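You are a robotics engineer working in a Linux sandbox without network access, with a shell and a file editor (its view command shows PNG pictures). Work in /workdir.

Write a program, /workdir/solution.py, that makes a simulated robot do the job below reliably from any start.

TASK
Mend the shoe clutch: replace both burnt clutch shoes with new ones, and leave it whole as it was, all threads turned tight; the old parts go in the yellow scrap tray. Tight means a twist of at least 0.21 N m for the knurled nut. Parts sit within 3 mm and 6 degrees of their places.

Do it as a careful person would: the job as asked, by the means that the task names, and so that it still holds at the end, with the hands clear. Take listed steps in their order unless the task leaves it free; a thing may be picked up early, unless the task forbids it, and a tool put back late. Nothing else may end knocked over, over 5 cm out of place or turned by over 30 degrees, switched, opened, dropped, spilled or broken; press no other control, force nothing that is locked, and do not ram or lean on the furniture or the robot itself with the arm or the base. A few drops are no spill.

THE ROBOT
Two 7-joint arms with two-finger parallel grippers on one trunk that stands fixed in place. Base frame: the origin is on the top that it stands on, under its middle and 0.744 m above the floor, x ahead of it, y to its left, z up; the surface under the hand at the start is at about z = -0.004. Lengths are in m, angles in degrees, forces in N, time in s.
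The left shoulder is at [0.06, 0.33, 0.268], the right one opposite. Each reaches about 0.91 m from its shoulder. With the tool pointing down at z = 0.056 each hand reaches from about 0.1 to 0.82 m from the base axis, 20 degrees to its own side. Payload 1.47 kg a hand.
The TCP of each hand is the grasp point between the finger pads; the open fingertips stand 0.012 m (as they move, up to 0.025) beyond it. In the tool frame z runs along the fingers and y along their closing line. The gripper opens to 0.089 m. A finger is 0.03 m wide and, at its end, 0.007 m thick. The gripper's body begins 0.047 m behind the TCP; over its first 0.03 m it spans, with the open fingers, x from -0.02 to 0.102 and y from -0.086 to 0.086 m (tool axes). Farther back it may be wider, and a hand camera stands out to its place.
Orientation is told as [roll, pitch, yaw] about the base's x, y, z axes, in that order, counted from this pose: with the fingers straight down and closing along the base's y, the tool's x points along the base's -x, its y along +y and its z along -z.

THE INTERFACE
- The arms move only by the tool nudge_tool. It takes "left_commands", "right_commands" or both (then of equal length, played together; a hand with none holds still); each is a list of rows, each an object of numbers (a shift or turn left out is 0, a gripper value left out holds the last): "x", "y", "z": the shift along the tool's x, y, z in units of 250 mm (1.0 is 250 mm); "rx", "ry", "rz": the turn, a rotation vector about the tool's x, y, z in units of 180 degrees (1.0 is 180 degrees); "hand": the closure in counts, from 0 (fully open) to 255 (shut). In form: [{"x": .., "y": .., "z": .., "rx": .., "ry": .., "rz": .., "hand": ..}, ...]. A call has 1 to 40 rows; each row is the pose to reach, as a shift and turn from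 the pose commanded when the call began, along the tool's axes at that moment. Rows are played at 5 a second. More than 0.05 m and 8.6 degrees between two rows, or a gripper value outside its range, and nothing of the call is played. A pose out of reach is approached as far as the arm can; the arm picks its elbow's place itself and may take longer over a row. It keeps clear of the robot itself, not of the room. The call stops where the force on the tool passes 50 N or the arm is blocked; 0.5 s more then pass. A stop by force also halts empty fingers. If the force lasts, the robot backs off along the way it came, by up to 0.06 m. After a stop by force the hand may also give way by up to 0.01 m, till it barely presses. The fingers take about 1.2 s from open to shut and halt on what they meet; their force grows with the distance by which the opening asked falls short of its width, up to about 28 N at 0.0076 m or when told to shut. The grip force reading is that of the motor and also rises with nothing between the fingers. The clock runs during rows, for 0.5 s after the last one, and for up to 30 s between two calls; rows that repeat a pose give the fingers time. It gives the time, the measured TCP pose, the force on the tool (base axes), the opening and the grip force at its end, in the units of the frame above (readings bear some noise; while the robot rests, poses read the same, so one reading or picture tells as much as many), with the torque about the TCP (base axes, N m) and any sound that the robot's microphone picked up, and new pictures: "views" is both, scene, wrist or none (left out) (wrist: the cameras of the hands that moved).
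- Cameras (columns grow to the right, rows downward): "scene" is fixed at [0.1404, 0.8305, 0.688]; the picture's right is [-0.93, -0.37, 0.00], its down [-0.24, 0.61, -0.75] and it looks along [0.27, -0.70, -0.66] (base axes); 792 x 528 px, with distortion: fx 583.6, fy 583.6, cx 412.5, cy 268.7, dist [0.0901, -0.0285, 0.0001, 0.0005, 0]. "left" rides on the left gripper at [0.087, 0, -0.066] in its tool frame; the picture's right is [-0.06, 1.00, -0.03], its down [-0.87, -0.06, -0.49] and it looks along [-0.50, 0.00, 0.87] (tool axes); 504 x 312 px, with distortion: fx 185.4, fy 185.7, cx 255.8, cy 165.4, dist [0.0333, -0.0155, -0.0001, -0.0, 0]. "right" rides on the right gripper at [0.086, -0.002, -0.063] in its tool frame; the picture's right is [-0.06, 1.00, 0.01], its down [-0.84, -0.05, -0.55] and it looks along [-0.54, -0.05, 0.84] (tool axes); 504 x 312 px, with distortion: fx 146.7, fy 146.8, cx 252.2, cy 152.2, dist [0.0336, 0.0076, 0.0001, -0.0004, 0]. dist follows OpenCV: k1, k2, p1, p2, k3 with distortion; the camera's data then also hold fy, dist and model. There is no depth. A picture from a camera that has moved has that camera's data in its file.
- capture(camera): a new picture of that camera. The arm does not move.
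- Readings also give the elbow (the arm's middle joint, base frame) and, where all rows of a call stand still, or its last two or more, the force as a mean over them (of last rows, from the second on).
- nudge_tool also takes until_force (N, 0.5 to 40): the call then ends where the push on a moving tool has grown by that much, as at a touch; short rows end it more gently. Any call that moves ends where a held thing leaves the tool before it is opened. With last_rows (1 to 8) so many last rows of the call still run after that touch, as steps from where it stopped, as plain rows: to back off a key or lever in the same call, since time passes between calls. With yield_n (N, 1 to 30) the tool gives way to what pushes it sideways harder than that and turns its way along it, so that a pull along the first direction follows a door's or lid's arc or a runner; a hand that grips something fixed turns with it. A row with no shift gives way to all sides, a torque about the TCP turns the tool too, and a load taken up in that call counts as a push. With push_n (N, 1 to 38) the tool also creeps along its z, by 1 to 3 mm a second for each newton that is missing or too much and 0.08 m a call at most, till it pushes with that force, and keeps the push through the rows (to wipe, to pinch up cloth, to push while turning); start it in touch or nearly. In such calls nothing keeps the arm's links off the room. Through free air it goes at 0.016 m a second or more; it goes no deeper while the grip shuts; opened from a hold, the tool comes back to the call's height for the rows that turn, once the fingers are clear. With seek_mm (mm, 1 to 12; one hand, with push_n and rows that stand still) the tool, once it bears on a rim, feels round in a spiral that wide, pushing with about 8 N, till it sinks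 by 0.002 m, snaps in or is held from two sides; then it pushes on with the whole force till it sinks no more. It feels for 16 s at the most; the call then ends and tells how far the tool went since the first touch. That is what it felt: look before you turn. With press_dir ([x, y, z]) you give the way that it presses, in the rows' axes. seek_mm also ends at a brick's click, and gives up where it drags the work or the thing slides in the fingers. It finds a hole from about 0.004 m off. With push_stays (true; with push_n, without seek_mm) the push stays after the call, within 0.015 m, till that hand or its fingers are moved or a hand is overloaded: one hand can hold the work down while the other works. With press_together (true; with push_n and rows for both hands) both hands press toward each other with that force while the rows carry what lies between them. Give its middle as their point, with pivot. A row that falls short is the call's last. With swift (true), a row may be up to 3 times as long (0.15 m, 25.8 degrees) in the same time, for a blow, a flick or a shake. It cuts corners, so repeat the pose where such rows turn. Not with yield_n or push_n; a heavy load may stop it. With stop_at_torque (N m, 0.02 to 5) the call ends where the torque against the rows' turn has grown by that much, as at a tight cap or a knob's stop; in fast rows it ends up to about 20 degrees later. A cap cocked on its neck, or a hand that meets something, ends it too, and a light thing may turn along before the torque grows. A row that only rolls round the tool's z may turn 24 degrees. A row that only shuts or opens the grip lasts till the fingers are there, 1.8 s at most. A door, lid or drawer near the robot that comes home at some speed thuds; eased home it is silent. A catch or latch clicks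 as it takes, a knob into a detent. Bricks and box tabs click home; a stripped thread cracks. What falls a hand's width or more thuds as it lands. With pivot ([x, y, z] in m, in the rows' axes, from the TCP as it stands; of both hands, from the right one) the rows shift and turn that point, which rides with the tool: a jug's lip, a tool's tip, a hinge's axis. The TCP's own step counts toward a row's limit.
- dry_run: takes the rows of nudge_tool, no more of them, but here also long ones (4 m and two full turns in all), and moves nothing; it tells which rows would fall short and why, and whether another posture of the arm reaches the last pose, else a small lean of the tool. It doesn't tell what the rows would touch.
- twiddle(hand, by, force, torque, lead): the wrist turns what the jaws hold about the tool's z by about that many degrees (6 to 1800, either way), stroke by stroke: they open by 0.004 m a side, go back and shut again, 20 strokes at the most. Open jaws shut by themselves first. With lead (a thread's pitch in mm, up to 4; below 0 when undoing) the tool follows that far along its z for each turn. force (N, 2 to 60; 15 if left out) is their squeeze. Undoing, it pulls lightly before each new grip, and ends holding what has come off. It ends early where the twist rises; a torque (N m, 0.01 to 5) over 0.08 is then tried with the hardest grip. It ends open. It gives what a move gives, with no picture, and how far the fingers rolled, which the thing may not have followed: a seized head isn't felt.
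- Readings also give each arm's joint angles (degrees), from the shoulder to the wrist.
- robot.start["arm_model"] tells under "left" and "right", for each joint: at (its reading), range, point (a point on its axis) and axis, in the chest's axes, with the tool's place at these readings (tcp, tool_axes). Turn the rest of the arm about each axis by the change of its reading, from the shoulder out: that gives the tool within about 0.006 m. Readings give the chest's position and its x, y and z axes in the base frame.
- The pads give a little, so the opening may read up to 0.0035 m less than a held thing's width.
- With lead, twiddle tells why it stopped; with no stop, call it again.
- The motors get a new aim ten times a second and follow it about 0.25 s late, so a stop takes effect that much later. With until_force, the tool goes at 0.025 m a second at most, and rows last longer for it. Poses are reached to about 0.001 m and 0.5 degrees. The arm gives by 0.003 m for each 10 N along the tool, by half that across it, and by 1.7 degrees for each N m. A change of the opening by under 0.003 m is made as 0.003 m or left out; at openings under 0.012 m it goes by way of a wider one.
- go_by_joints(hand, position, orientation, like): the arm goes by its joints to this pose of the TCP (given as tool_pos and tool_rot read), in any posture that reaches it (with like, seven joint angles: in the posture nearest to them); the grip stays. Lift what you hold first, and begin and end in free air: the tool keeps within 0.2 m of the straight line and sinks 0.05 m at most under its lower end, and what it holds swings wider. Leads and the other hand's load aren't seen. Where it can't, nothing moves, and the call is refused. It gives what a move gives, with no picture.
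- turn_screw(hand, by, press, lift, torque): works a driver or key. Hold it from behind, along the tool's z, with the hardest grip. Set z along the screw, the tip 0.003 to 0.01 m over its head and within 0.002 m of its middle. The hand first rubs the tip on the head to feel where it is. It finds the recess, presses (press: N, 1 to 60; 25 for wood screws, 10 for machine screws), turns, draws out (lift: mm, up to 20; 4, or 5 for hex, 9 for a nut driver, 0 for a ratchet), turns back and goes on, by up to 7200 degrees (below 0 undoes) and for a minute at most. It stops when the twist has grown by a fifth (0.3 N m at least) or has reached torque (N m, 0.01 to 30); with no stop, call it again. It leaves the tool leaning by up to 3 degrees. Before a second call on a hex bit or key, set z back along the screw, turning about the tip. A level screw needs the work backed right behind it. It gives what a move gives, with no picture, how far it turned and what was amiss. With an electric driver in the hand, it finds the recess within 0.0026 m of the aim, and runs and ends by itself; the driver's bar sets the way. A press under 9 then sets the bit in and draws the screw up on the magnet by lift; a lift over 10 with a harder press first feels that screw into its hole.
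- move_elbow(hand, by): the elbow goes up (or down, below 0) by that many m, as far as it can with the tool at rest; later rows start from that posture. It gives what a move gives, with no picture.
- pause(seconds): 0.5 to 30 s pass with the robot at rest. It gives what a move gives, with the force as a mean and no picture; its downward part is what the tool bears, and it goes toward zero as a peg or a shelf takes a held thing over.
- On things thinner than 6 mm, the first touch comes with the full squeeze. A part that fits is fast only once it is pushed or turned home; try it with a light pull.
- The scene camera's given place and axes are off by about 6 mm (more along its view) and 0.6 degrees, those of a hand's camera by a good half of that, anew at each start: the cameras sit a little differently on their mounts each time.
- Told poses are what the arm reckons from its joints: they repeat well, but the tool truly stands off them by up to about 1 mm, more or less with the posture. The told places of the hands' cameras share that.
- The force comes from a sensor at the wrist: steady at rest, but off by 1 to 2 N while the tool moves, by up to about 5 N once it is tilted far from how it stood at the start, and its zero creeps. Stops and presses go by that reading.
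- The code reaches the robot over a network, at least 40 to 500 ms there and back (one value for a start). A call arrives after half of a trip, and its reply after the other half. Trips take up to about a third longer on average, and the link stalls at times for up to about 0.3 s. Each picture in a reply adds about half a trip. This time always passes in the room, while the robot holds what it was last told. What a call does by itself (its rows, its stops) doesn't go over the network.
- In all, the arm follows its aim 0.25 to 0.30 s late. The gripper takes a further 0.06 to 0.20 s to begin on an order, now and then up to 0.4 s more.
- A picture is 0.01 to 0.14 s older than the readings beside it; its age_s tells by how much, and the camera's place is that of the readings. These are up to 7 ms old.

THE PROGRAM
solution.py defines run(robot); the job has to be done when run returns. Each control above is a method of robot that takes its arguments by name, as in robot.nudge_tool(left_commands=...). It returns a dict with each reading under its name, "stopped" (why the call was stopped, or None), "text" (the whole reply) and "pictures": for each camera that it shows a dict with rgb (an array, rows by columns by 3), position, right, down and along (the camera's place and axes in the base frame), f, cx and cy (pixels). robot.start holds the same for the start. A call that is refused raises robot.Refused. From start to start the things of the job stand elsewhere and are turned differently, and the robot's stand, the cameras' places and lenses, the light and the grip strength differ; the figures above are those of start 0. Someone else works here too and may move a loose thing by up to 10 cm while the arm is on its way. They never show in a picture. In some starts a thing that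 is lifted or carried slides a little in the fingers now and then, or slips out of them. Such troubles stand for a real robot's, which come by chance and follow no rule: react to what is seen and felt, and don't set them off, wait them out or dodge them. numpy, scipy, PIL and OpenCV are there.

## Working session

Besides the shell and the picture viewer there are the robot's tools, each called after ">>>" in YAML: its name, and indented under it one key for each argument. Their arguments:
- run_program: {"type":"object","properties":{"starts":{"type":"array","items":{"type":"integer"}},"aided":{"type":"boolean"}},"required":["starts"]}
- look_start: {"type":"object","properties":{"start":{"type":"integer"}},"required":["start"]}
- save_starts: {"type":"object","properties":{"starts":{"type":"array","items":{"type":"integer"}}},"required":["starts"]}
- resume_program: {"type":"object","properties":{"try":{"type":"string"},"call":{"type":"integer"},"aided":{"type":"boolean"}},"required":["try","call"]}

Start 0 reads:
time_s: 0.0
left_tool_pos: [0.4379, 0.4935, 0.3133]
left_tool_rot: [0.0, 0.0, 0.0]
left_wrist_force: [-0.1, 0.1, 0.1]
left_torque: [-0.02, -0.01, 0.0]
left_finger_gap: 0.0888
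left_grasp_force: 0.2
left_joint angles: [-43.0, -13.8, 17.3, 116.7, 4.2, 76.6, 152.9]
left_elbow: [0.055, 0.3039, 0.5649]
right_tool_pos: [0.4619, -0.0297, 0.3208]
right_tool_rot: [0.0, 0.0, 0.0]
right_wrist_force: [0.1, 0.0, 0.0]
right_torque: [0.0, 0.02, 0.0]
right_finger_gap: 0.0888
right_grasp_force: 0.1
right_joint angles: [28.0, 4.4, 9.2, 96.5, -0.7, 79.1, -142.7]
right_elbow: [0.122, -0.288, 0.5562]
chest position: [-0.0001, 0.0, 0.2679]
chest axes: [[1.0, -0.0003, 0.0], [0.0003, 1.0, 0.0], [0.0, 0.0, 1.0]]
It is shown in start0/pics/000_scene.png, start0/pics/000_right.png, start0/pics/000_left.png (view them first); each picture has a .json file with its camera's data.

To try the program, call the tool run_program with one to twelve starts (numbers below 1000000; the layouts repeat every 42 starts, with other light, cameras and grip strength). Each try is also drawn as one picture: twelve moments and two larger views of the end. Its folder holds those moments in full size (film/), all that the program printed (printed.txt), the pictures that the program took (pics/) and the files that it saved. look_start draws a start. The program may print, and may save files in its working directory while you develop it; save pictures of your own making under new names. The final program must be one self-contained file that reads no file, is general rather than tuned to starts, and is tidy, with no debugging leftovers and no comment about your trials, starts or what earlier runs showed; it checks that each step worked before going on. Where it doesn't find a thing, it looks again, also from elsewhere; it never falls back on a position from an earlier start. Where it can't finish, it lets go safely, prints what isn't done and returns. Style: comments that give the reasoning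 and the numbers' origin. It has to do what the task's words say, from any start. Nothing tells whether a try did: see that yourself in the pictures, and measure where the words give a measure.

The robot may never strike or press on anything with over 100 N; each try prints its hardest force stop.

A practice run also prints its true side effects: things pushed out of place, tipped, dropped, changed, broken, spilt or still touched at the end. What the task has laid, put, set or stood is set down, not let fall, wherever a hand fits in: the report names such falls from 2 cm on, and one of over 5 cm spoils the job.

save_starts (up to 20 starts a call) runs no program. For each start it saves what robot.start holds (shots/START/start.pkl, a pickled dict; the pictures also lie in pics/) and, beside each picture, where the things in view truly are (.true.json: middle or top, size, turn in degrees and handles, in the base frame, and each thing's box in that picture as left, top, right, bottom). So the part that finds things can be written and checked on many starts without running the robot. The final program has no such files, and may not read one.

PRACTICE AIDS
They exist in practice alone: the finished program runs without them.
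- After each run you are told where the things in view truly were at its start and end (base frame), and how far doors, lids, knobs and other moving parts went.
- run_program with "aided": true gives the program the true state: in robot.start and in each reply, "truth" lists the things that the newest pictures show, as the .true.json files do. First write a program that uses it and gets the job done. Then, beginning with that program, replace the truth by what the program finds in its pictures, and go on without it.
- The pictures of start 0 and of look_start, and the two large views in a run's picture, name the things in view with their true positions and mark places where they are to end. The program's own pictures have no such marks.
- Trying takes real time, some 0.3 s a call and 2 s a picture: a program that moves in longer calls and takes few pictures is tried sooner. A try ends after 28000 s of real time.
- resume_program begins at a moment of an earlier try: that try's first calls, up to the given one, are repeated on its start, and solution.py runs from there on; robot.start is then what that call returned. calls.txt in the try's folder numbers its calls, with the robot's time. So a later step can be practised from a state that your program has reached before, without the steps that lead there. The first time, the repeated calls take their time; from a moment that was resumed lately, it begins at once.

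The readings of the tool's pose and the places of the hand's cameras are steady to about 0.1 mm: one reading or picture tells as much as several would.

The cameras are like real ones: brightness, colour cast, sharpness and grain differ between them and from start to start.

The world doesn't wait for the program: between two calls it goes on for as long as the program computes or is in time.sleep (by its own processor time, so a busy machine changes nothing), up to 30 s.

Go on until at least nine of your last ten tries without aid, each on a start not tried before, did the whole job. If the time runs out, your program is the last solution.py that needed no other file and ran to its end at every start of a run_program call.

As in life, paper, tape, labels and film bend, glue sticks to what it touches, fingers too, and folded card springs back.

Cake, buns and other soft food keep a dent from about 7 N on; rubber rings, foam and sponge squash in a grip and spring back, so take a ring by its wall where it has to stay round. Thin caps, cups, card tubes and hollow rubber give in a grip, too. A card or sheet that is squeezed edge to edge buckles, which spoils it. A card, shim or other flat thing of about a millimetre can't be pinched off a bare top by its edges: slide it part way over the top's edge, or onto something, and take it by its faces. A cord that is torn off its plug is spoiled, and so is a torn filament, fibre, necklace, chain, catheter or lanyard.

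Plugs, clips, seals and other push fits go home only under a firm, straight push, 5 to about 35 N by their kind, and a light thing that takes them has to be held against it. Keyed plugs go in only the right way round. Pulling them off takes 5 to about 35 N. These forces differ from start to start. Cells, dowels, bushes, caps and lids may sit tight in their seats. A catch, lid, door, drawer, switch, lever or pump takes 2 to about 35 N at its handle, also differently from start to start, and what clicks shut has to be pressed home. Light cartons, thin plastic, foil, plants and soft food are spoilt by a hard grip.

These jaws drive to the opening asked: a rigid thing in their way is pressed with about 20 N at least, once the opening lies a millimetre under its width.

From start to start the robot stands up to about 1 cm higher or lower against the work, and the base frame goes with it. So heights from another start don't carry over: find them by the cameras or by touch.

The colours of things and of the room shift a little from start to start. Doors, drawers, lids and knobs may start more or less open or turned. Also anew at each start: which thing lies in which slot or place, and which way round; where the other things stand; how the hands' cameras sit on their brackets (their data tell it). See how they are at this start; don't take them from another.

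```bash
cd /workdir && ls -laR . | head -50 && cat start0/pics/*.json; nproc; free -g; python3 -V
```

```text
.:
total 16
drwxr-xr-x  4 agent agent 4096 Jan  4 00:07 .
drwxr-xr-x 22 root  root  4096 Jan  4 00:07 ..
drwxr-xr-x  2 agent agent 4096 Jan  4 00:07 pics
drwxr-xr-x  3 agent agent 4096 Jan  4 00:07 start0

./pics:
total 8
drwxr-xr-x 2 agent agent 4096 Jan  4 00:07 .
drwxr-xr-x 4 agent agent 4096 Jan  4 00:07 ..

./start0:
total 12
drwxr-xr-x 3 agent agent 4096 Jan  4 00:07 .
drwxr-xr-x 4 agent agent 4096 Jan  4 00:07 ..
drwxr-xr-x 2 agent agent 4096 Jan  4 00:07 pics

./start0/pics:
total 940
drwxr-xr-x 2 agent agent   4096 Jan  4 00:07 .
drwxr-xr-x 3 agent agent   4096 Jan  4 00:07 ..
-rw-r--r-- 1 agent agent    273 Jan  1  1970 000_left.json
-rw-r--r-- 1 agent agent 180277 Jan  1  1970 000_left.png
-rw-r--r-- 1 agent agent    276 Jan  1  1970 000_right.json
-rw-r--r-- 1 agent agent 241460 Jan  1  1970 000_right.png
-rw-r--r-- 1 agent agent    274 Jan  1  1970 000_scene.json
-rw-r--r-- 1 agent agent 516035 Jan  1  1970 000_scene.png
{"position": [0.3512, 0.493, 0.3795], "right": [0.0559, 0.9979, 0.0342], "down": [0.8663, -0.0655, 0.4952], "along": [0.4963, 0.002, -0.8681], "f": 185.4, "cx": 255.8, "cy": 165.4, "fy": 185.7, "dist": [0.0333, -0.0155, -0.0001, -0.0, 0], "model": "radial", "age_s": 0.093}{"position": [0.375, -0.0303, 0.3851], "right": [0.0629, 0.998, -0.0127], "down": [0.8363, -0.0457, 0.5465], "along": [0.5448, -0.045, -0.8374], "f": 146.7, "cx": 252.2, "cy": 152.2, "fy": 146.8, "dist": [0.0336, 0.0076, 0.0001, -0.0004, 0], "model": "radial", "age_s": 0.087}{"position": [0.1404, 0.8305, 0.688], "right": [-0.9308, -0.3655, 0.0], "down": [-0.2412, 0.6143, -0.7513], "along": [0.2746, -0.6993, -0.66], "f": 583.6, "cx": 412.5, "cy": 268.7, "fy": 583.6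, "dist": [0.0901, -0.0285, 0.0001, 0.0005, 0], "model": "radial", "age_s": 0.104}2
               total        used        free      shared  buff/cache   available
Mem:               3           0           3           0           0           3
Swap:              0           0           0
Python 3.13.15
```

View /workdir/start0/pics/000_scene.png

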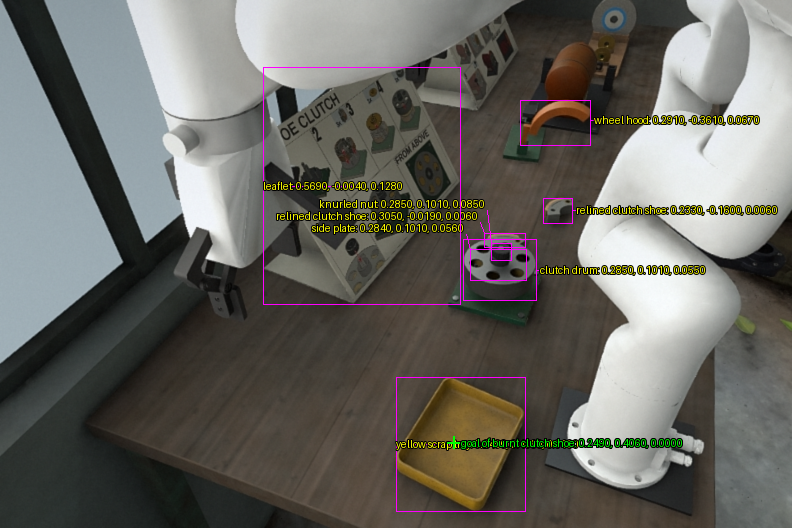

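View /workdir/start0/pics/000_right.png

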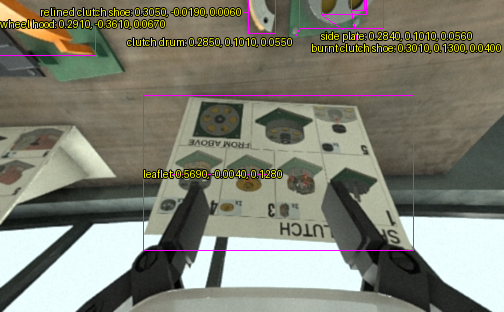

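View /workdir/start0/pics/000_left.png

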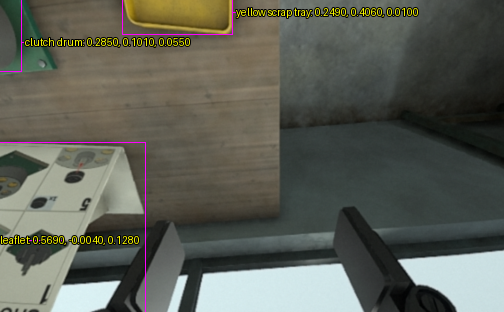

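>>> save_starts:
  starts: [0,1,2,3,4,5,6,7,8,9,10,11,12,13,14,15,16,17,18,19]

```text
shots/0: start.pkl, pics/000_scene.true.json, pics/000_right.true.json, pics/000_left.true.json
shots/1: start.pkl, pics/000_scene.true.json, pics/000_right.true.json, pics/000_left.true.json
shots/2: start.pkl, pics/000_scene.true.json, pics/000_right.true.json, pics/000_left.true.json
shots/3: start.pkl, pics/000_scene.true.json, pics/000_right.true.json, pics/000_left.true.json
shots/4: start.pkl, pics/000_scene.true.json, pics/000_right.true.json, pics/000_left.true.json
shots/5: start.pkl, pics/000_scene.true.json, pics/000_right.true.json, pics/000_left.true.json
shots/6: start.pkl, pics/000_scene.true.json, pics/000_right.true.json, pics/000_left.true.json
shots/7: start.pkl, pics/000_scene.true.json, pics/000_right.true.json, pics/000_left.true.json
shots/8: start.pkl, pics/000_scene.true.json, pics/000_right.true.json, pics/000_left.true.json
shots/9: start.pkl, pics/000_scene.true.json, pics/000_right.true.json, pics/000_left.true.json
shots/10: start.pkl, pics/000_scene.true.json, pics/000_right.true.json, pics/000_left.true.json
shots/11: start.pkl, pics/000_scene.true.json, pics/000_right.true.json, pics/000_left.true.json
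shots/12: start.pkl, pics/000_scene.true.json, pics/000_right.true.json, pics/000_left.true.json
shots/13: start.pkl, pics/000_scene.true.json, pics/000_right.true.json, pics/000_left.true.json
shots/14: start.pkl, pics/000_scene.true.json, pics/000_right.true.json, pics/000_left.true.json
shots/15: start.pkl, pics/000_scene.true.json, pics/000_right.true.json, pics/000_left.true.json
shots/16: start.pkl, pics/000_scene.true.json, pics/000_right.true.json, pics/000_left.true.json
shots/17: start.pkl, pics/000_scene.true.json, pics/000_right.true.json, pics/000_left.true.json
shots/18: start.pkl, pics/000_scene.true.json, pics/000_right.true.json, pics/000_left.true.json
shots/19: start.pkl, pics/000_scene.true.json, pics/000_right.true.json, pics/000_left.true.json
```

>>> look_start:
  start: 1

```text
time_s: 0.0
left_tool_pos: [0.3301, 0.3926, 0.3605]
left_tool_rot: [0.1, 0.0, 0.0]
left_wrist_force: [0.0, -0.3, 0.1]
left_torque: [0.05, 0.0, 0.0]
left_finger_gap: 0.0889
left_grasp_force: 0.0
left_joint angles: [-52.3, -44.1, 24.0, 127.8, 16.5, 93.5, 146.5]
left_elbow: [-0.0269, 0.1828, 0.5119]
right_tool_pos: [0.3875, 0.0527, 0.3016]
right_tool_rot: [0.1, 0.0, 0.0]
right_wrist_force: [0.0, 0.0, 0.0]
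right_torque: [0.0, 0.01, 0.0]
right_finger_gap: 0.0889
right_grasp_force: 0.1
right_joint angles: [43.7, 4.7, 6.0, 99.3, -0.5, 76.0, -130.2]
right_elbow: [0.1109, -0.273, 0.556]
chest position: [-0.0, 0.0001, 0.268]
chest axes: [[1.0, -0.0004, 0.0], [0.0004, 1.0, 0.0], [0.0, 0.0, 1.0]]
pictures: runs/002_start1/pics/000_scene.png, runs/002_start1/pics/000_right.png, runs/002_start1/pics/000_left.png
```

```bash
cd /workdir && ls shots/0 shots/0/pics; for f in shots/0/pics/*.true.json; do echo $f; cat $f; echo; done; python3 -c "
import pickle
d=pickle.load(open('shots/0/start.pkl','rb'))
for k,v in d.items():
    if k=='pictures':
        for c,p in v.items(): print(c,{a:(b if a!='rgb' else b.shape) for a,b in p.items()})
    else: print(k,':',v)
"; pip list 2>/dev/null
```

```text
shots/0:
pics
start.pkl

shots/0/pics:
000_left.json
000_left.png
000_left.true.json
000_right.json
000_right.png
000_right.true.json
000_scene.json
000_scene.png
000_scene.true.json
shots/0/pics/000_left.true.json
{"time_s": 0.0, "things": [{"name": "side plate", "centre": [0.284, 0.101, 0.056], "size": [0.094, 0.093, 0.013], "yaw": -90.0, "tilt": 0, "foot_top_z": [0.05, 0.063]}, {"name": "clutch drum", "centre": [0.285, 0.101, 0.055], "size": [0.116, 0.116, 0.047], "yaw": -90.0, "tilt": 0, "foot_top_z": [0.031, 0.079], "box": [-17, -4, 21, 71]}, {"name": "relined clutch shoe", "centre": [0.305, -0.019, 0.006], "size": [0.038, 0.077, 0.02], "yaw": -68.0, "tilt": 0, "foot_top_z": [-0.004, 0.016]}, {"name": "relined clutch shoe", "centre": [0.233, -0.16, 0.006], "size": [0.038, 0.077, 0.02], "yaw": -24.0, "tilt": 0, "foot_top_z": [-0.004, 0.016]}, {"name": "knurled nut", "centre": [0.285, 0.101, 0.085], "size": [0.03, 0.029, 0.013], "yaw": -90.0, "tilt": 0, "foot_top_z": [0.079, 0.092]}, {"name":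 "burnt clutch shoe", "centre": [0.301, 0.13, 0.04], "size": [0.035, 0.077, 0.02], "yaw": 60.0, "tilt": 0, "foot_top_z": [0.03, 0.05]}, {"name": "yellow scrap tray", "top": [0.249, 0.406, 0.0], "size": [0.14, 0.11], "yaw": -97.0}, {"name": "leaflet", "centre": [0.569, -0.004, 0.128], "size": [0.42, 0.193, 0.265], "yaw": -97.0, "tilt": 0, "foot_top_z": [-0.004, 0.261], "box": [-19, 142, 145, 336]}, {"name": "yellow scrap tray", "centre": [0.249, 0.406, 0.01], "size": [0.15, 0.12, 0.028], "yaw": -97.0, "tilt": 0, "foot_top_z": [-0.004, 0.024], "box": [122, -9, 232, 34]}, {"name": "wheel hood", "centre": [0.291, -0.361, 0.067], "size": [0.032, 0.13, 0.128], "yaw": -84.0, "tilt": 3, "foot_top_z": [0.0, 0.134]}]}
shots/0/pics/000_right.true.json
{"time_s": 0.0, "things": [{"name": "side plate", "centre": [0.284, 0.101, 0.056], "size": [0.094, 0.093, 0.013], "yaw": -90.0, "tilt": 0, "foot_top_z": [0.05, 0.063], "box": [321, -13, 366, 14]}, {"name": "clutch drum", "centre": [0.285, 0.101, 0.055], "size": [0.116, 0.116, 0.047], "yaw": -90.0, "tilt": 0, "foot_top_z": [0.031, 0.079], "box": [299, -14, 383, 28]}, {"name": "relined clutch shoe", "centre": [0.305, -0.019, 0.006], "size": [0.038, 0.077, 0.02], "yaw": -68.0, "tilt": 0, "foot_top_z": [-0.004, 0.016], "box": [248, -8, 275, 33]}, {"name": "relined clutch shoe", "centre": [0.233, -0.16, 0.006], "size": [0.038, 0.077, 0.02], "yaw": -24.0, "tilt": 0, "foot_top_z": [-0.004, 0.016]}, {"name": "knurled nut", "centre": [0.285, 0.101, 0.085], "size": [0.03, 0.029, 0.013], "yaw": -90.0, "tilt": 0, "foot_top_z": [0.079, 0.092]}, {"name": "burnt clutch shoe", "centre": [0.301, 0.13, 0.04], "size": [0.035, 0.077, 0.02], "yaw": 60.0, "tilt": 0, "foot_top_z": [0.03, 0.05], "box": [351, -2, 364, 10]}, {"name": "yellow scrap tray", "top":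 [0.249, 0.406, 0.0], "size": [0.14, 0.11], "yaw": -97.0}, {"name": "leaflet", "centre": [0.569, -0.004, 0.128], "size": [0.42, 0.193, 0.265], "yaw": -97.0, "tilt": 0, "foot_top_z": [-0.004, 0.261], "box": [143, 95, 413, 250]}, {"name": "yellow scrap tray", "centre": [0.249, 0.406, 0.01], "size": [0.15, 0.12, 0.028], "yaw": -97.0, "tilt": 0, "foot_top_z": [-0.004, 0.024]}, {"name": "wheel hood", "centre": [0.291, -0.361, 0.067], "size": [0.032, 0.13, 0.128], "yaw": -84.0, "tilt": 3, "foot_top_z": [0.0, 0.134], "box": [-58, -40, 95, 55]}]}
shots/0/pics/000_scene.true.json
{"time_s": 0.0, "things": [{"name": "side plate", "centre": [0.284, 0.101, 0.056], "size": [0.094, 0.093, 0.013], "yaw": -90.0, "tilt": 0, "foot_top_z": [0.05, 0.063], "box": [470, 249, 526, 280]}, {"name": "clutch drum", "centre": [0.285, 0.101, 0.055], "size": [0.116, 0.116, 0.047], "yaw": -90.0, "tilt": 0, "foot_top_z": [0.031, 0.079], "box": [463, 239, 536, 300]}, {"name": "relined clutch shoe", "centre": [0.305, -0.019, 0.006], "size": [0.038, 0.077, 0.02], "yaw": -68.0, "tilt": 0, "foot_top_z": [-0.004, 0.016], "box": [484, 233, 525, 247]}, {"name": "relined clutch shoe", "centre": [0.233, -0.16, 0.006], "size": [0.038, 0.077, 0.02], "yaw": -24.0, "tilt": 0, "foot_top_z": [-0.004, 0.016], "box": [543, 198, 572, 223]}, {"name": "knurled nut", "centre": [0.285, 0.101, 0.085], "size": [0.03, 0.029, 0.013], "yaw": -90.0, "tilt": 0, "foot_top_z": [0.079, 0.092], "box": [491, 243, 511, 260]}, {"name": "burnt clutch shoe", "centre": [0.301, 0.13, 0.04], "size": [0.035, 0.077, 0.02], "yaw": 60.0, "tilt": 0, "foot_top_z": [0.03, 0.05]}, {"name": "yellow scrap tray", "top": [0.249, 0.406, 0.0], "size": [0.14, 0.11], "yaw": -97.0}, {"name": "leaflet", "centre": [0.569, -0.004, 0.128], "size": [0.42, 0.193, 0.265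], "yaw": -97.0, "tilt": 0, "foot_top_z": [-0.004, 0.261], "box": [263, 67, 460, 304]}, {"name": "yellow scrap tray", "centre": [0.249, 0.406, 0.01], "size": [0.15, 0.12, 0.028], "yaw": -97.0, "tilt": 0, "foot_top_z": [-0.004, 0.024], "box": [396, 377, 525, 511]}, {"name": "wheel hood", "centre": [0.291, -0.361, 0.067], "size": [0.032, 0.13, 0.128], "yaw": -84.0, "tilt": 3, "foot_top_z": [0.0, 0.134], "box": [520, 100, 590, 145]}]}
stopped : None
text : time_s: 0.0
left_tool_pos: [0.4379, 0.4935, 0.3133]
left_tool_rot: [0.0, 0.0, 0.0]
left_wrist_force: [-0.1, 0.1, 0.1]
left_torque: [-0.02, -0.01, 0.0]
left_finger_gap: 0.0888
left_grasp_force: 0.2
left_joint angles: [-43.0, -13.8, 17.3, 116.7, 4.2, 76.6, 152.9]
left_elbow: [0.055, 0.3039, 0.5649]
right_tool_pos: [0.4619, -0.0297, 0.3208]
right_tool_rot: [0.0, 0.0, 0.0]
right_wrist_force: [0.1, 0.0, 0.0]
right_torque: [0.0, 0.02, 0.0]
right_finger_gap: 0.0888
right_grasp_force: 0.1
right_joint angles: [28.0, 4.4, 9.2, 96.5, -0.7, 79.1, -142.7]
right_elbow: [0.122, -0.288, 0.5562]
chest position: [-0.0001, 0.0, 0.2679]
chest axes: [[1.0, -0.0003, 0.0], [0.0003, 1.0, 0.0], [0.0, 0.0, 1.0]]
time_s : 0.0
left_tool_pos : [0.4379, 0.4935, 0.3133]
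left_tool_rot : [0.0, 0.0, 0.0]
left_wrist_force : [-0.1, 0.1, 0.1]
left_torque : [-0.02, -0.01, 0.0]
left_finger_gap : 0.0888
left_grasp_force : 0.2
left_joint angles : [-43.0, -13.8, 17.3, 116.7, 4.2, 76.6, 152.9]
left_elbow : [0.055, 0.3039, 0.5649]
right_tool_pos : [0.4619, -0.0297, 0.3208]
right_tool_rot : [0.0, 0.0, 0.0]
right_wrist_force : [0.1, 0.0, 0.0]
right_torque : [0.0, 0.02, 0.0]
right_finger_gap : 0.0888
right_grasp_force : 0.1
right_joint angles : [28.0, 4.4, 9.2, 96.5, -0.7, 79.1, -142.7]
right_elbow : [0.122, -0.288, 0.5562]
chest position : [-0.0001, 0.0, 0.2679]
chest axes : [[1.0, -0.0003, 0.0], [0.0003, 1.0, 0.0], [0.0, 0.0, 1.0]]
scene {'position': array([0.1404, 0.8305, 0.688 ]), 'right': array([-0.9308, -0.3655,  0.    ]), 'down': array([-0.2412,  0.6143, -0.7513]), 'along': array([ 0.2746, -0.6993, -0.66  ]), 'f': 583.6, 'cx': 412.5, 'cy': 268.7, 'fy': 583.6, 'dist': array([ 0.0901, -0.0285,  0.0001,  0.0005,  0.    ]), 'model': 'radial', 'age_s': 0.104, 'rgb': (528, 792, 3)}
right {'position': array([ 0.375 , -0.0303,  0.3851]), 'right': array([ 0.0629,  0.998 , -0.0127]), 'down': array([ 0.8363, -0.0457,  0.5465]), 'along': array([ 0.5448, -0.045 , -0.8374]), 'f': 146.7, 'cx': 252.2, 'cy': 152.2, 'fy': 146.8, 'dist': array([ 0.0336,  0.0076,  0.0001, -0.0004,  0.    ]), 'model': 'radial', 'age_s': 0.087, 'rgb': (312, 504, 3)}
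left {'position': array([0.3512, 0.493 , 0.3795]), 'right': array([0.0559, 0.9979, 0.0342]), 'down': array([ 0.8663, -0.0655,  0.4952]), 'along': array([ 0.4963,  0.002 , -0.8681]), 'f': 185.4, 'cx': 255.8, 'cy': 165.4, 'fy': 185.7, 'dist': array([ 0.0333, -0.0155, -0.0001, -0.    ,  0.    ]), 'model': 'radial', 'age_s': 0.093, 'rgb': (312, 504, 3)}
arm_model : {'left': {'at': [-43.01, -13.8, 17.35, 116.69, 4.18, 76.57, 152.87], 'range': [[-175.0, 175.0], [-116.0, 118.0], [-175.0, 175.0], [-3.0, 181.0], [-175.0, 175.0], [-95.0, 178.0], [-175.0, 175.0]], 'point': [[0.06, 0.33, 0.0], [0.06, 0.33, 0.0], [0.0089, 0.2823, 0.2846], [0.0551, 0.3041, 0.2965], [0.3702, 0.459, 0.292], [0.3702, 0.459, 0.292], [0.4378, 0.4937, 0.195]], 'axis': [[0.0, 0.0, -1.0], [-0.6822, 0.7312, 0.0], [0.1745, 0.1628, -0.9711], [-0.4394, 0.8955, 0.0711], [-0.8657, -0.4432, 0.2327], [-0.4557, 0.8901, 0.0003], [0.0005, -0.0001, 1.0]], 'slides': [False, False, False, False, False, False, False], 'tcp': [0.4378, 0.4937, 0.0452], 'tool_axes': [[-1.0, 0.0003, 0.0005], [0.0003, 1.0, 0.0001], [-0.0005, 0.0001, -1.0]]}, 'right': {'at': [28.02, 4.45, 9.2, 96.49, -0.72, 79.09, -142.65], 'range': [[-175.0, 175.0], [-116.0, 118.0], [-175.0, 175.0], [-3.0, 181.0], [-175.0, 175.0], [-95.0, 178.0], [-175.0, 175.0]], 'point': [[0.06, -0.33, 0.0], [0.06, -0.33, 0.0], [0.08, -0.3193, 0.2922], [0.1217, -0.2877, 0.2881], [0.4014, -0.0756, 0.2996], [0.4014, -0.0756, 0.2996], [0.4619, -0.0295, 0.2026]], 'axis': [[0.0, 0.0, 1.0], [-0.4697, 0.8828, 0.0], [0.0684, 0.0364, 0.997], [-0.6044, 0.7966, 0.0124], [0.7809, 0.5954, -0.1887], [-0.6063, 0.7952, 0.0], [0.0004, 0.0003, -1.0]], 'slides': [False, False, False, False, False, False, False], 'tcp': [0.4619, -0.0295, 0.0528], 'tool_axes': [[-1.0, 0.0004, -0.0004], [0.0004, 1.0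, 0.0003], [0.0004, 0.0003, -1.0]]}}
```

View /workdir/runs/002_start1/pics/000_scene.png

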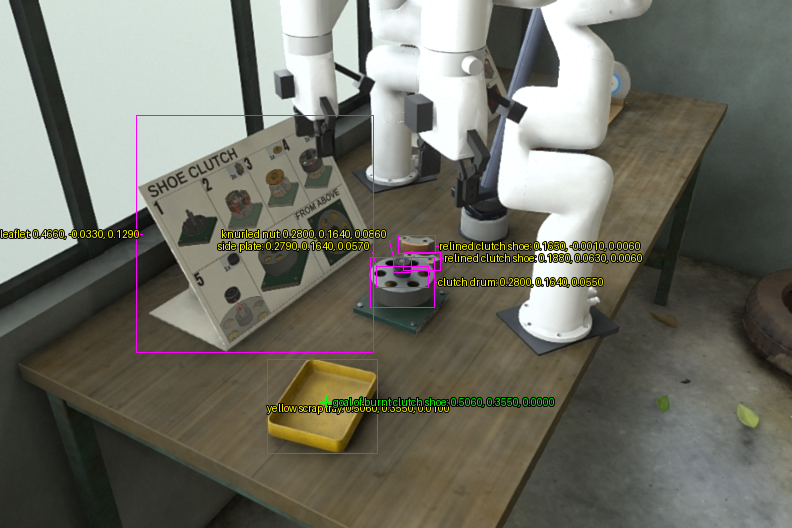

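>>> save_starts:
  starts: [20,21,22,23,24,25,26,27,28,29,30,31,32,33,34,35,36,37,38,39]

```text
shots/20: start.pkl, pics/000_scene.true.json, pics/000_right.true.json, pics/000_left.true.json
shots/21: start.pkl, pics/000_scene.true.json, pics/000_right.true.json, pics/000_left.true.json
shots/22: start.pkl, pics/000_scene.true.json, pics/000_right.true.json, pics/000_left.true.json
shots/23: start.pkl, pics/000_scene.true.json, pics/000_right.true.json, pics/000_left.true.json
shots/24: start.pkl, pics/000_scene.true.json, pics/000_right.true.json, pics/000_left.true.json
shots/25: start.pkl, pics/000_scene.true.json, pics/000_right.true.json, pics/000_left.true.json
shots/26: start.pkl, pics/000_scene.true.json, pics/000_right.true.json, pics/000_left.true.json
shots/27: start.pkl, pics/000_scene.true.json, pics/000_right.true.json, pics/000_left.true.json
shots/28: start.pkl, pics/000_scene.true.json, pics/000_right.true.json, pics/000_left.true.json
shots/29: start.pkl, pics/000_scene.true.json, pics/000_right.true.json, pics/000_left.true.json
shots/30: start.pkl, pics/000_scene.true.json, pics/000_right.true.json, pics/000_left.true.json
shots/31: start.pkl, pics/000_scene.true.json, pics/000_right.true.json, pics/000_left.true.json
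shots/32: start.pkl, pics/000_scene.true.json, pics/000_right.true.json, pics/000_left.true.json
shots/33: start.pkl, pics/000_scene.true.json, pics/000_right.true.json, pics/000_left.true.json
shots/34: start.pkl, pics/000_scene.true.json, pics/000_right.true.json, pics/000_left.true.json
shots/35: start.pkl, pics/000_scene.true.json, pics/000_right.true.json, pics/000_left.true.json
shots/36: start.pkl, pics/000_scene.true.json, pics/000_right.true.json, pics/000_left.true.json
shots/37: start.pkl, pics/000_scene.true.json, pics/000_right.true.json, pics/000_left.true.json
shots/38: start.pkl, pics/000_scene.true.json, pics/000_right.true.json, pics/000_left.true.json
shots/39: start.pkl, pics/000_scene.true.json, pics/000_right.true.json, pics/000_left.true.json
```

>>> save_starts:
  starts: [40,41,42,43,84]

```text
shots/40: start.pkl, pics/000_scene.true.json, pics/000_right.true.json, pics/000_left.true.json
shots/41: start.pkl, pics/000_scene.true.json, pics/000_right.true.json, pics/000_left.true.json
shots/42: start.pkl, pics/000_scene.true.json, pics/000_right.true.json, pics/000_left.true.json
shots/43: start.pkl, pics/000_scene.true.json, pics/000_right.true.json, pics/000_left.true.json
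shots/84: start.pkl, pics/000_scene.true.json, pics/000_right.true.json, pics/000_left.true.json
```

```bash
cd /workdir && mkdir -p dev && cat > dev/table.py <<'E'
import json,pickle,glob,os
import numpy as np
for s in sorted(int(x) for x in os.listdir('shots')):
    d=pickle.load(open(f'shots/{s}/start.pkl','rb'))
    th={}
    for c in ('scene','left','right'):
        for t in json.load(open(f'shots/{s}/pics/000_{c}.true.json'))['things']:
            if 'centre' in t: th[(t['name'],tuple(t['centre']))]=t
    p=d['pictures']
    print(s,'L',d['left_tool_pos'],'R',d['right_tool_pos'],'cam',p['scene']['position'],'f',p['scene']['f'],p['left']['f'],p['right']['f'],p['scene']['rgb'].shape,p['left']['rgb'].shape, d['arm_model']['left']['point'][0])
    for (n,c),t in sorted(th.items()):
        if n in('side plate','knurled nut'): continue
        print('     ',n,c,t['size'],t['yaw'],t['tilt'],t['foot_top_z'])
E
python3 dev/table.py > dev/table.txt; head -120 dev/table.txt
```

```text
0 L [0.4379, 0.4935, 0.3133] R [0.4619, -0.0297, 0.3208] cam [0.1404 0.8305 0.688 ] f 583.6 185.4 146.7 (528, 792, 3) (312, 504, 3) [0.06, 0.33, 0.0]
      burnt clutch shoe (0.301, 0.13, 0.04) [0.035, 0.077, 0.02] 60.0 0 [0.03, 0.05]
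      clutch drum (0.285, 0.101, 0.055) [0.116, 0.116, 0.047] -90.0 0 [0.031, 0.079]
      leaflet (0.569, -0.004, 0.128) [0.42, 0.193, 0.265] -97.0 0 [-0.004, 0.261]
      relined clutch shoe (0.233, -0.16, 0.006) [0.038, 0.077, 0.02] -24.0 0 [-0.004, 0.016]
      relined clutch shoe (0.305, -0.019, 0.006) [0.038, 0.077, 0.02] -68.0 0 [-0.004, 0.016]
      wheel hood (0.291, -0.361, 0.067) [0.032, 0.13, 0.128] -84.0 3 [0.0, 0.134]
      yellow scrap tray (0.249, 0.406, 0.01) [0.15, 0.12, 0.028] -97.0 0 [-0.004, 0.024]
1 L [0.3301, 0.3926, 0.3605] R [0.3875, 0.0527, 0.3016] cam [0.7689 1.1303 0.7818] f 721.0 170.1 151.1 (528, 792, 3) (312, 504, 3) [0.06, 0.33, 0.0]
      clutch drum (0.28, 0.164, 0.055) [0.116, 0.116, 0.047] -146.0 0 [0.032, 0.079]
      leaflet (0.466, -0.033, 0.129) [0.42, 0.193, 0.265] -150.0 0 [-0.004, 0.261]
      relined clutch shoe (0.165, -0.001, 0.006) [0.038, 0.077, 0.02] 54.0 0 [-0.004, 0.016]
      relined clutch shoe (0.188, 0.063, 0.006) [0.038, 0.077, 0.02] 48.0 0 [-0.004, 0.016]
      relined clutch shoe (0.26, 0.193, 0.04) [0.038, 0.077, 0.02] 124.0 0 [0.03, 0.05]
      yellow scrap tray (0.506, 0.355, 0.01) [0.15, 0.12, 0.028] -135.0 0 [-0.004, 0.024]
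2 L [0.3634, 0.3919, 0.3192] R [0.4624, 0.0233, 0.3228] cam [ 0.1144 -0.5668  0.4417] f 622.1 165.6 192.7 (528, 792, 3) (312, 504, 3) [0.06, 0.33, 0.0]
      burnt clutch shoe (0.271, 0.177, 0.04) [0.035, 0.077, 0.02] -62.0 0 [0.03, 0.05]
      clutch drum (0.255, 0.207, 0.055) [0.116, 0.116, 0.047] -92.0 0 [0.031, 0.079]
      leaflet (0.511, 0.171, 0.128) [0.42, 0.193, 0.265] -76.0 0 [-0.004, 0.261]
      relined clutch shoe (0.131, 0.201, 0.006) [0.038, 0.077, 0.02] 136.0 0 [-0.004, 0.016]
      relined clutch shoe (0.22, 0.207, 0.04) [0.038, 0.077, 0.02] 178.0 0 [0.03, 0.05]
      relined clutch shoe (0.292, -0.046, 0.006) [0.038, 0.077, 0.02] 131.0 0 [-0.004, 0.016]
      wheel hood (0.284, -0.235, 0.067) [0.032, 0.13, 0.128] -98.0 3 [0.0, 0.134]
      yellow scrap tray (0.253, 0.517, 0.01) [0.15, 0.12, 0.028] -105.0 0 [-0.004, 0.024]
3 L [0.3504, 0.5362, 0.3478] R [0.3864, 0.0643, 0.3168] cam [-0.4     0.2544  0.6443] f 706.8 167.6 164.2 (528, 792, 3) (312, 504, 3) [0.06, 0.33, 0.0]
      clutch drum (0.201, 0.172, 0.049) [0.116, 0.116, 0.047] -143.0 0 [0.026, 0.073]
      leaflet (0.422, -0.015, 0.123) [0.42, 0.193, 0.265] -140.0 0 [-0.01, 0.255]
      relined clutch shoe (0.121, 0.105, 0.0) [0.038, 0.077, 0.02] 34.0 0 [-0.01, 0.01]
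      relined clutch shoe (0.254, 0.289, 0.0) [0.038, 0.077, 0.02] 65.0 0 [-0.01, 0.01]
      yellow scrap tray (0.441, 0.373, 0.004) [0.15, 0.12, 0.028] -155.0 0 [-0.01, 0.018]
4 L [0.3515, 0.5357, 0.3863] R [0.385, 0.07, 0.3104] cam [-0.2112 -0.3635  0.6303] f 597.1 149.6 180.9 (528, 792, 3) (312, 504, 3) [0.06, 0.33, 0.0]
      burnt clutch shoe (0.212, 0.289, 0.042) [0.035, 0.077, 0.02] 72.0 0 [0.032, 0.052]
      clutch drum (0.201, 0.257, 0.058) [0.116, 0.116, 0.047] -78.0 0 [0.034, 0.081]
      leaflet (0.499, 0.317, 0.131) [0.42, 0.193, 0.265] -70.0 0 [-0.002, 0.264]
      peg holder (0.373, -0.234, 0.015) [0.15, 0.08, 0.034] -122.0 0 [-0.002, 0.032]
      relined clutch shoe (0.099, 0.084, 0.008) [0.038, 0.077, 0.02] 93.0 0 [-0.002, 0.018]
      relined clutch shoe (0.167, 0.249, 0.042) [0.038, 0.077, 0.02] -168.0 0 [0.032, 0.052]
      relined clutch shoe (0.335, 0.254, 0.008) [0.038, 0.077, 0.02] 13.0 0 [-0.002, 0.018]
      tool rest (0.344, -0.281, 0.038) [0.048, 0.032, 0.059] -122.0 0 [0.008, 0.067]
      wheel hood (0.351, -0.155, 0.07) [0.032, 0.13, 0.128] -122.0 3 [0.003, 0.137]
      yellow scrap tray (0.131, 0.536, 0.012) [0.15, 0.12, 0.028] -73.0 0 [-0.002, 0.026]
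5 L [0.428, 0.4768, 0.2745] R [0.4631, -0.0143, 0.2894] cam [-0.1438 -0.2498  0.8261] f 519.5 152.7 152.9 (528, 792, 3) (312, 504, 3) [0.06, 0.33, 0.0]
      burnt clutch shoe (0.314, 0.141, 0.036) [0.035, 0.077, 0.02] 51.0 0 [0.026, 0.046]
      clutch drum (0.293, 0.115, 0.051) [0.116, 0.116, 0.047] -99.0 0 [0.028, 0.075]
      leaflet (0.54, 0.121, 0.125) [0.42, 0.193, 0.265] -100.0 0 [-0.008, 0.257]
      relined clutch shoe (0.119, -0.071, 0.002) [0.038, 0.077, 0.02] -144.0 0 [-0.008, 0.012]
      relined clutch shoe (0.212, -0.071, 0.002) [0.038, 0.077, 0.02] 155.0 0 [-0.008, 0.012]
      wheel hood (0.219, -0.273, 0.064) [0.032, 0.13, 0.128] -136.0 3 [-0.003, 0.131]
      yellow scrap tray (0.308, 0.399, 0.006) [0.15, 0.12, 0.028] -114.0 0 [-0.008, 0.02]
6 L [0.4328, 0.4447, 0.297] R [0.3882, 0.0494, 0.2958] cam [-0.1043  0.9655  1.1152] f 735.5 209.4 167.4 (528, 792, 3) (312, 504, 3) [0.06, 0.33, 0.0]
      burnt clutch shoe (0.268, 0.249, 0.036) [0.035, 0.077, 0.02] 64.0 0 [0.026, 0.046]
      burnt clutch shoe (0.272, 0.191, 0.036) [0.035, 0.077, 0.02] -56.0 0 [0.026, 0.046]
      clutch drum (0.253, 0.219, 0.052) [0.116, 0.116, 0.047] -86.0 0 [0.028, 0.075]
      leaflet (0.559, 0.135, 0.125) [0.42, 0.193, 0.265] -93.0 0 [-0.008, 0.258]
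      peg holder (0.391, -0.258, 0.009) [0.15, 0.08, 0.034] -72.0 0 [-0.008, 0.026]
      relined clutch shoe (0.27, 0.025, 0.002) [0.038, 0.077, 0.02] -152.0 0 [-0.008, 0.012]
      relined clutch shoe (0.382, 0.118, 0.002) [0.038, 0.077, 0.02] -3.0 0 [-0.008, 0.012]
      tool rest (0.408, -0.31, 0.032) [0.048, 0.032, 0.059] -72.0 0 [0.002, 0.061]
      wheel hood (0.315, -0.225, 0.064) [0.032, 0.13, 0.128] -72.0 3 [-0.003, 0.131]
      yellow scrap tray (0.199, 0.511, 0.006) [0.15, 0.12, 0.028] -75.0 0 [-0.008, 0.02]
7 L [0.3758, 0.4512, 0.3517] R [0.391, -0.0269, 0.3363] cam [ 0.0129 -0.2688  0.8079] f 540.2 174.8 178.3 (528, 792, 3) (312, 504, 3) [0.06, 0.33, 0.0]
      burnt clutch shoe (0.323, 0.147, 0.035) [0.035, 0.077, 0.02] 49.0 0 [0.025, 0.045]
      clutch drum (0.301, 0.122, 0.05) [0.116, 0.116, 0.047] -101.0 0 [0.027, 0.074]
      leaflet (0.496, 0.076, 0.124) [0.42, 0.193, 0.265] -94.0 0 [-0.009, 0.256]
      relined clutch shoe (0.168, 0.001, 0.001) [0.038, 0.077, 0.02] -18.0 0 [-0.009, 0.011]
      relined clutch shoe (0.267, 0.128, 0.035) [0.038, 0.077, 0.02] 169.0 0 [0.025, 0.045]
      relined clutch shoe (0.294, -0.047, 0.001) [0.038, 0.077, 0.02] -172.0 0 [-0.009, 0.011]
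      wheel hood (0.258, -0.309, 0.063) [0.032, 0.13, 0.128] -106.0 3 [-0.004, 0.13]
      yellow scrap tray (0.354, 0.428, 0.005) [0.15, 0.12, 0.028] -112.0 0 [-0.009, 0.019]
8 L [0.3543, 0.5012, 0.3599] R [0.3181, 0.0338, 0.3705] cam [0.4218 0.9654 0.5859] f 695.5 164.2 188.0 (528, 792, 3) (312, 504, 3) [0.06, 0.33, 0.0]
      clutch drum (0.258, 0.199, 0.055) [0.116, 0.116, 0.047] -135.0 0 [0.032, 0.079]
      leaflet (0.333, -0.018, 0.129) [0.42, 0.193, 0.265] -144.0 0 [-0.004, 0.261]
      relined clutch shoe (0.167, 0.235, 0.006) [0.038, 0.077, 0.02] -30.0 0 [-0.004, 0.016]
      relined clutch shoe (0.193, 0.113, 0.006) [0.038, 0.077, 0.02] -80.0 0 [-0.004, 0.016]
      relined clutch shoe (0.233, 0.224, 0.04) [0.038, 0.077, 0.02] 135.0 0 [0.03, 0.05]
      yellow scrap tray (0.441, 0.405, 0.01) [0.15, 0.12, 0.028] -144.0 0 [-0.004, 0.024]
9 L [0.4191, 0.4848, 0.3114] R [0.3189, 0.031, 0.3741] cam [-0.3804  1.4317  0.9798] f 721.0 169.1 156.1 (528, 792, 3) (312, 504, 3) [0.06, 0.33, 0.0]
      burnt clutch shoe (0.268, 0.176, 0.035) [0.035, 0.077, 0.02] 70.0 0 [0.025, 0.045]
      clutch drum (0.256, 0.144, 0.051) [0.116, 0.116, 0.047] -80.0 0 [0.027, 0.074]
      leaflet (0.503, 0.295, 0.124) [0.42, 0.193, 0.265] -85.0 0 [-0.009, 0.257]
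      relined clutch shoe (0.043, 0.126, 0.001) [0.038, 0.077, 0.02] -45.0 0 [-0.009, 0.011]
      relined clutch shoe (0.369, -0.139, 0.001) [0.038, 0.077, 0.02] 152.0 0 [-0.009, 0.011]
      wheel hood (0.374, -0.295, 0.063) [0.032, 0.13, 0.128] -85.0 3 [-0.004, 0.13]
      yellow scrap tray (0.221, 0.436, 0.005) [0.15, 0.12, 0.028] -64.0 0 [-0.009, 0.019]
10 L [0.3274, 0.4858, 0.3699] R [0.3917, 0.0113, 0.3702] cam [-0.0715  0.8058  0.9044] f 706.8 168.5 175.5 (528, 792, 3) (312, 504, 3) [0.06, 0.33, 0.0]
      burnt clutch shoe (0.279, 0.285, 0.041) [0.035, 0.077, 0.02] -64.0 0 [0.031, 0.051]
      clutch drum (0.265, 0.316, 0.057) [0.116, 0.116, 0.047] -94.0 0 [0.033, 0.08]
      leaflet (0.453, 0.257, 0.13) [0.42, 0.193, 0.265] -97.0 0 [-0.003, 0.263]
      relined clutch shoe (0.181, 0.071, 0.007) [0.038, 0.077, 0.02] -63.0 0 [-0.003, 0.017]
      relined clutch shoe (0.289, -0.049, 0.007) [0.038, 0.077, 0.02] 51.0 0 [-0.003, 0.017]
      tool rest (0.23, -0.253, 0.037) [0.048, 0.032, 0.059] -87.0 0 [0.007, 0.066]
      wheel hood (0.163, -0.147, 0.069) [0.032, 0.13, 0.128] -87.0 3 [0.002, 0.136]
      yellow scrap tray (0.276, 0.636, 0.011) [0.15, 0.12, 0.028] -107.0 0 [-0.003, 0.025]
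11 L [0.3263, 0.3762, 0.3661] R [0.3184, 0.0381, 0.3795] cam [-0.2311 -0.2234  0.8461] f 585.9 174.4 145.9 (528, 792, 3) (312, 504, 3) [0.06, 0.33, 0.0]
      clutch drum (0.299, 0.149, 0.056) [0.116, 0.116, 0.047] -100.0 0 [0.032, 0.079]
      leaflet (0.525, 0.148, 0.129) [0.42, 0.193, 0.265] -111.0 0 [-0.004, 0.262]
      relined clutch shoe (0.149, -0.156, 0.006) [0.038, 0.077, 0.02] 120.0 0 [-0.004, 0.016]
      relined clutch shoe (0.227, -0.042, 0.006) [0.038, 0.077, 0.02] 21.0 0 [-0.004, 0.016]
      wheel hood (0.257, -0.239, 0.068) [0.032, 0.13, 0.128] -103.0 3 [0.001, 0.135]
      yellow scrap tray (0.354, 0.435, 0.01) [0.15, 0.12, 0.028] -81.0 0 [-0.004, 0.024]
12 L [0.3745, 0.4378, 0.3014] R [0.3854, 0.0693, 0.3164] cam [-0.0469 -0.2011  0.8734] f 647.4 181.2 163.4 (528, 792, 3) (312, 504, 3) [0.06, 0.33, 0.0]
      burnt clutch shoe (0.23, 0.252, 0.038) [0.035, 0.077, 0.02] 69.0 0 [0.028, 0.048]
      burnt clutch shoe (0.24, 0.195, 0.038) [0.035, 0.077, 0.02] -51.0 0 [0.028, 0.048]
      clutch drum (0.218, 0.221, 0.053) [0.116, 0.116, 0.047] -81.0 0 [0.03, 0.077]
      leaflet (0.526, 0.3, 0.127) [0.42, 0.193, 0.265] -78.0 0 [-0.006, 0.259]
      relined clutch shoe (0.082, 0.142, 0.004) [0.038, 0.077, 0.02] 153.0 0 [-0.006, 0.014]
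      relined clutch shoe (0.253, 0.008, 0.004) [0.038, 0.077, 0.02] 69.0 0 [-0.006, 0.014]
      wheel hood (0.305, -0.239, 0.066) [0.032, 0.13, 0.128] -80.0 3 [-0.001, 0.133]
      yellow scrap tray (0.178, 0.497, 0.008) [0.15, 0.12, 0.028] -84.0 0 [-0.006, 0.022]
13 L [0.4834, 0.3736, 0.3329] R [0.3883, -0.0506, 0.2901] cam [-0.1034  0.5441  0.8675] f 699.8 168.8 170.4 (528, 792, 3) (312, 504, 3) [0.06, 0.33, 0.0]
      burnt clutch shoe (0.23, -0.034, 0.036) [0.035, 0.077, 0.02] -74.0 0 [0.026, 0.046]
      burnt clutch shoe (0.245, 0.022, 0.036) [0.035, 0.077, 0.02] 46.0 0 [0.026, 0.046]
      clutch drum (0.221, -0.002, 0.052) [0.116, 0.116, 0.047] -104.0 0 [0.028, 0.075]
      leaflet (0.477, -0.153, 0.125) [0.42, 0.193, 0.265] -102.0 0 [-0.008, 0.258]
      relined clutch shoe (0.184, -0.288, 0.002) [0.038, 0.077, 0.02] 98.0 0 [-0.008, 0.012]
      relined clutch shoe (0.329, 0.083, 0.002) [0.038, 0.077, 0.02] 13.0 0 [-0.008, 0.012]
      yellow scrap tray (0.27, 0.275, 0.006) [0.15, 0.12, 0.028] -85.0 0 [-0.008, 0.02]
14 L [0.3655, 0.5266, 0.3221] R [0.3875, 0.057, 0.3567] cam [-0.1846  1.0263  0.9903] f 721.0 157.6 165.8 (528, 792, 3) (312, 504, 3) [0.06, 0.33, 0.0]
      burnt clutch shoe (0.286, 0.228, 0.042) [0.035, 0.077, 0.02] 58.0 0 [0.032, 0.052]
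      clutch drum (0.268, 0.199, 0.058) [0.116, 0.116, 0.047] -92.0 0 [0.034, 0.081]
```

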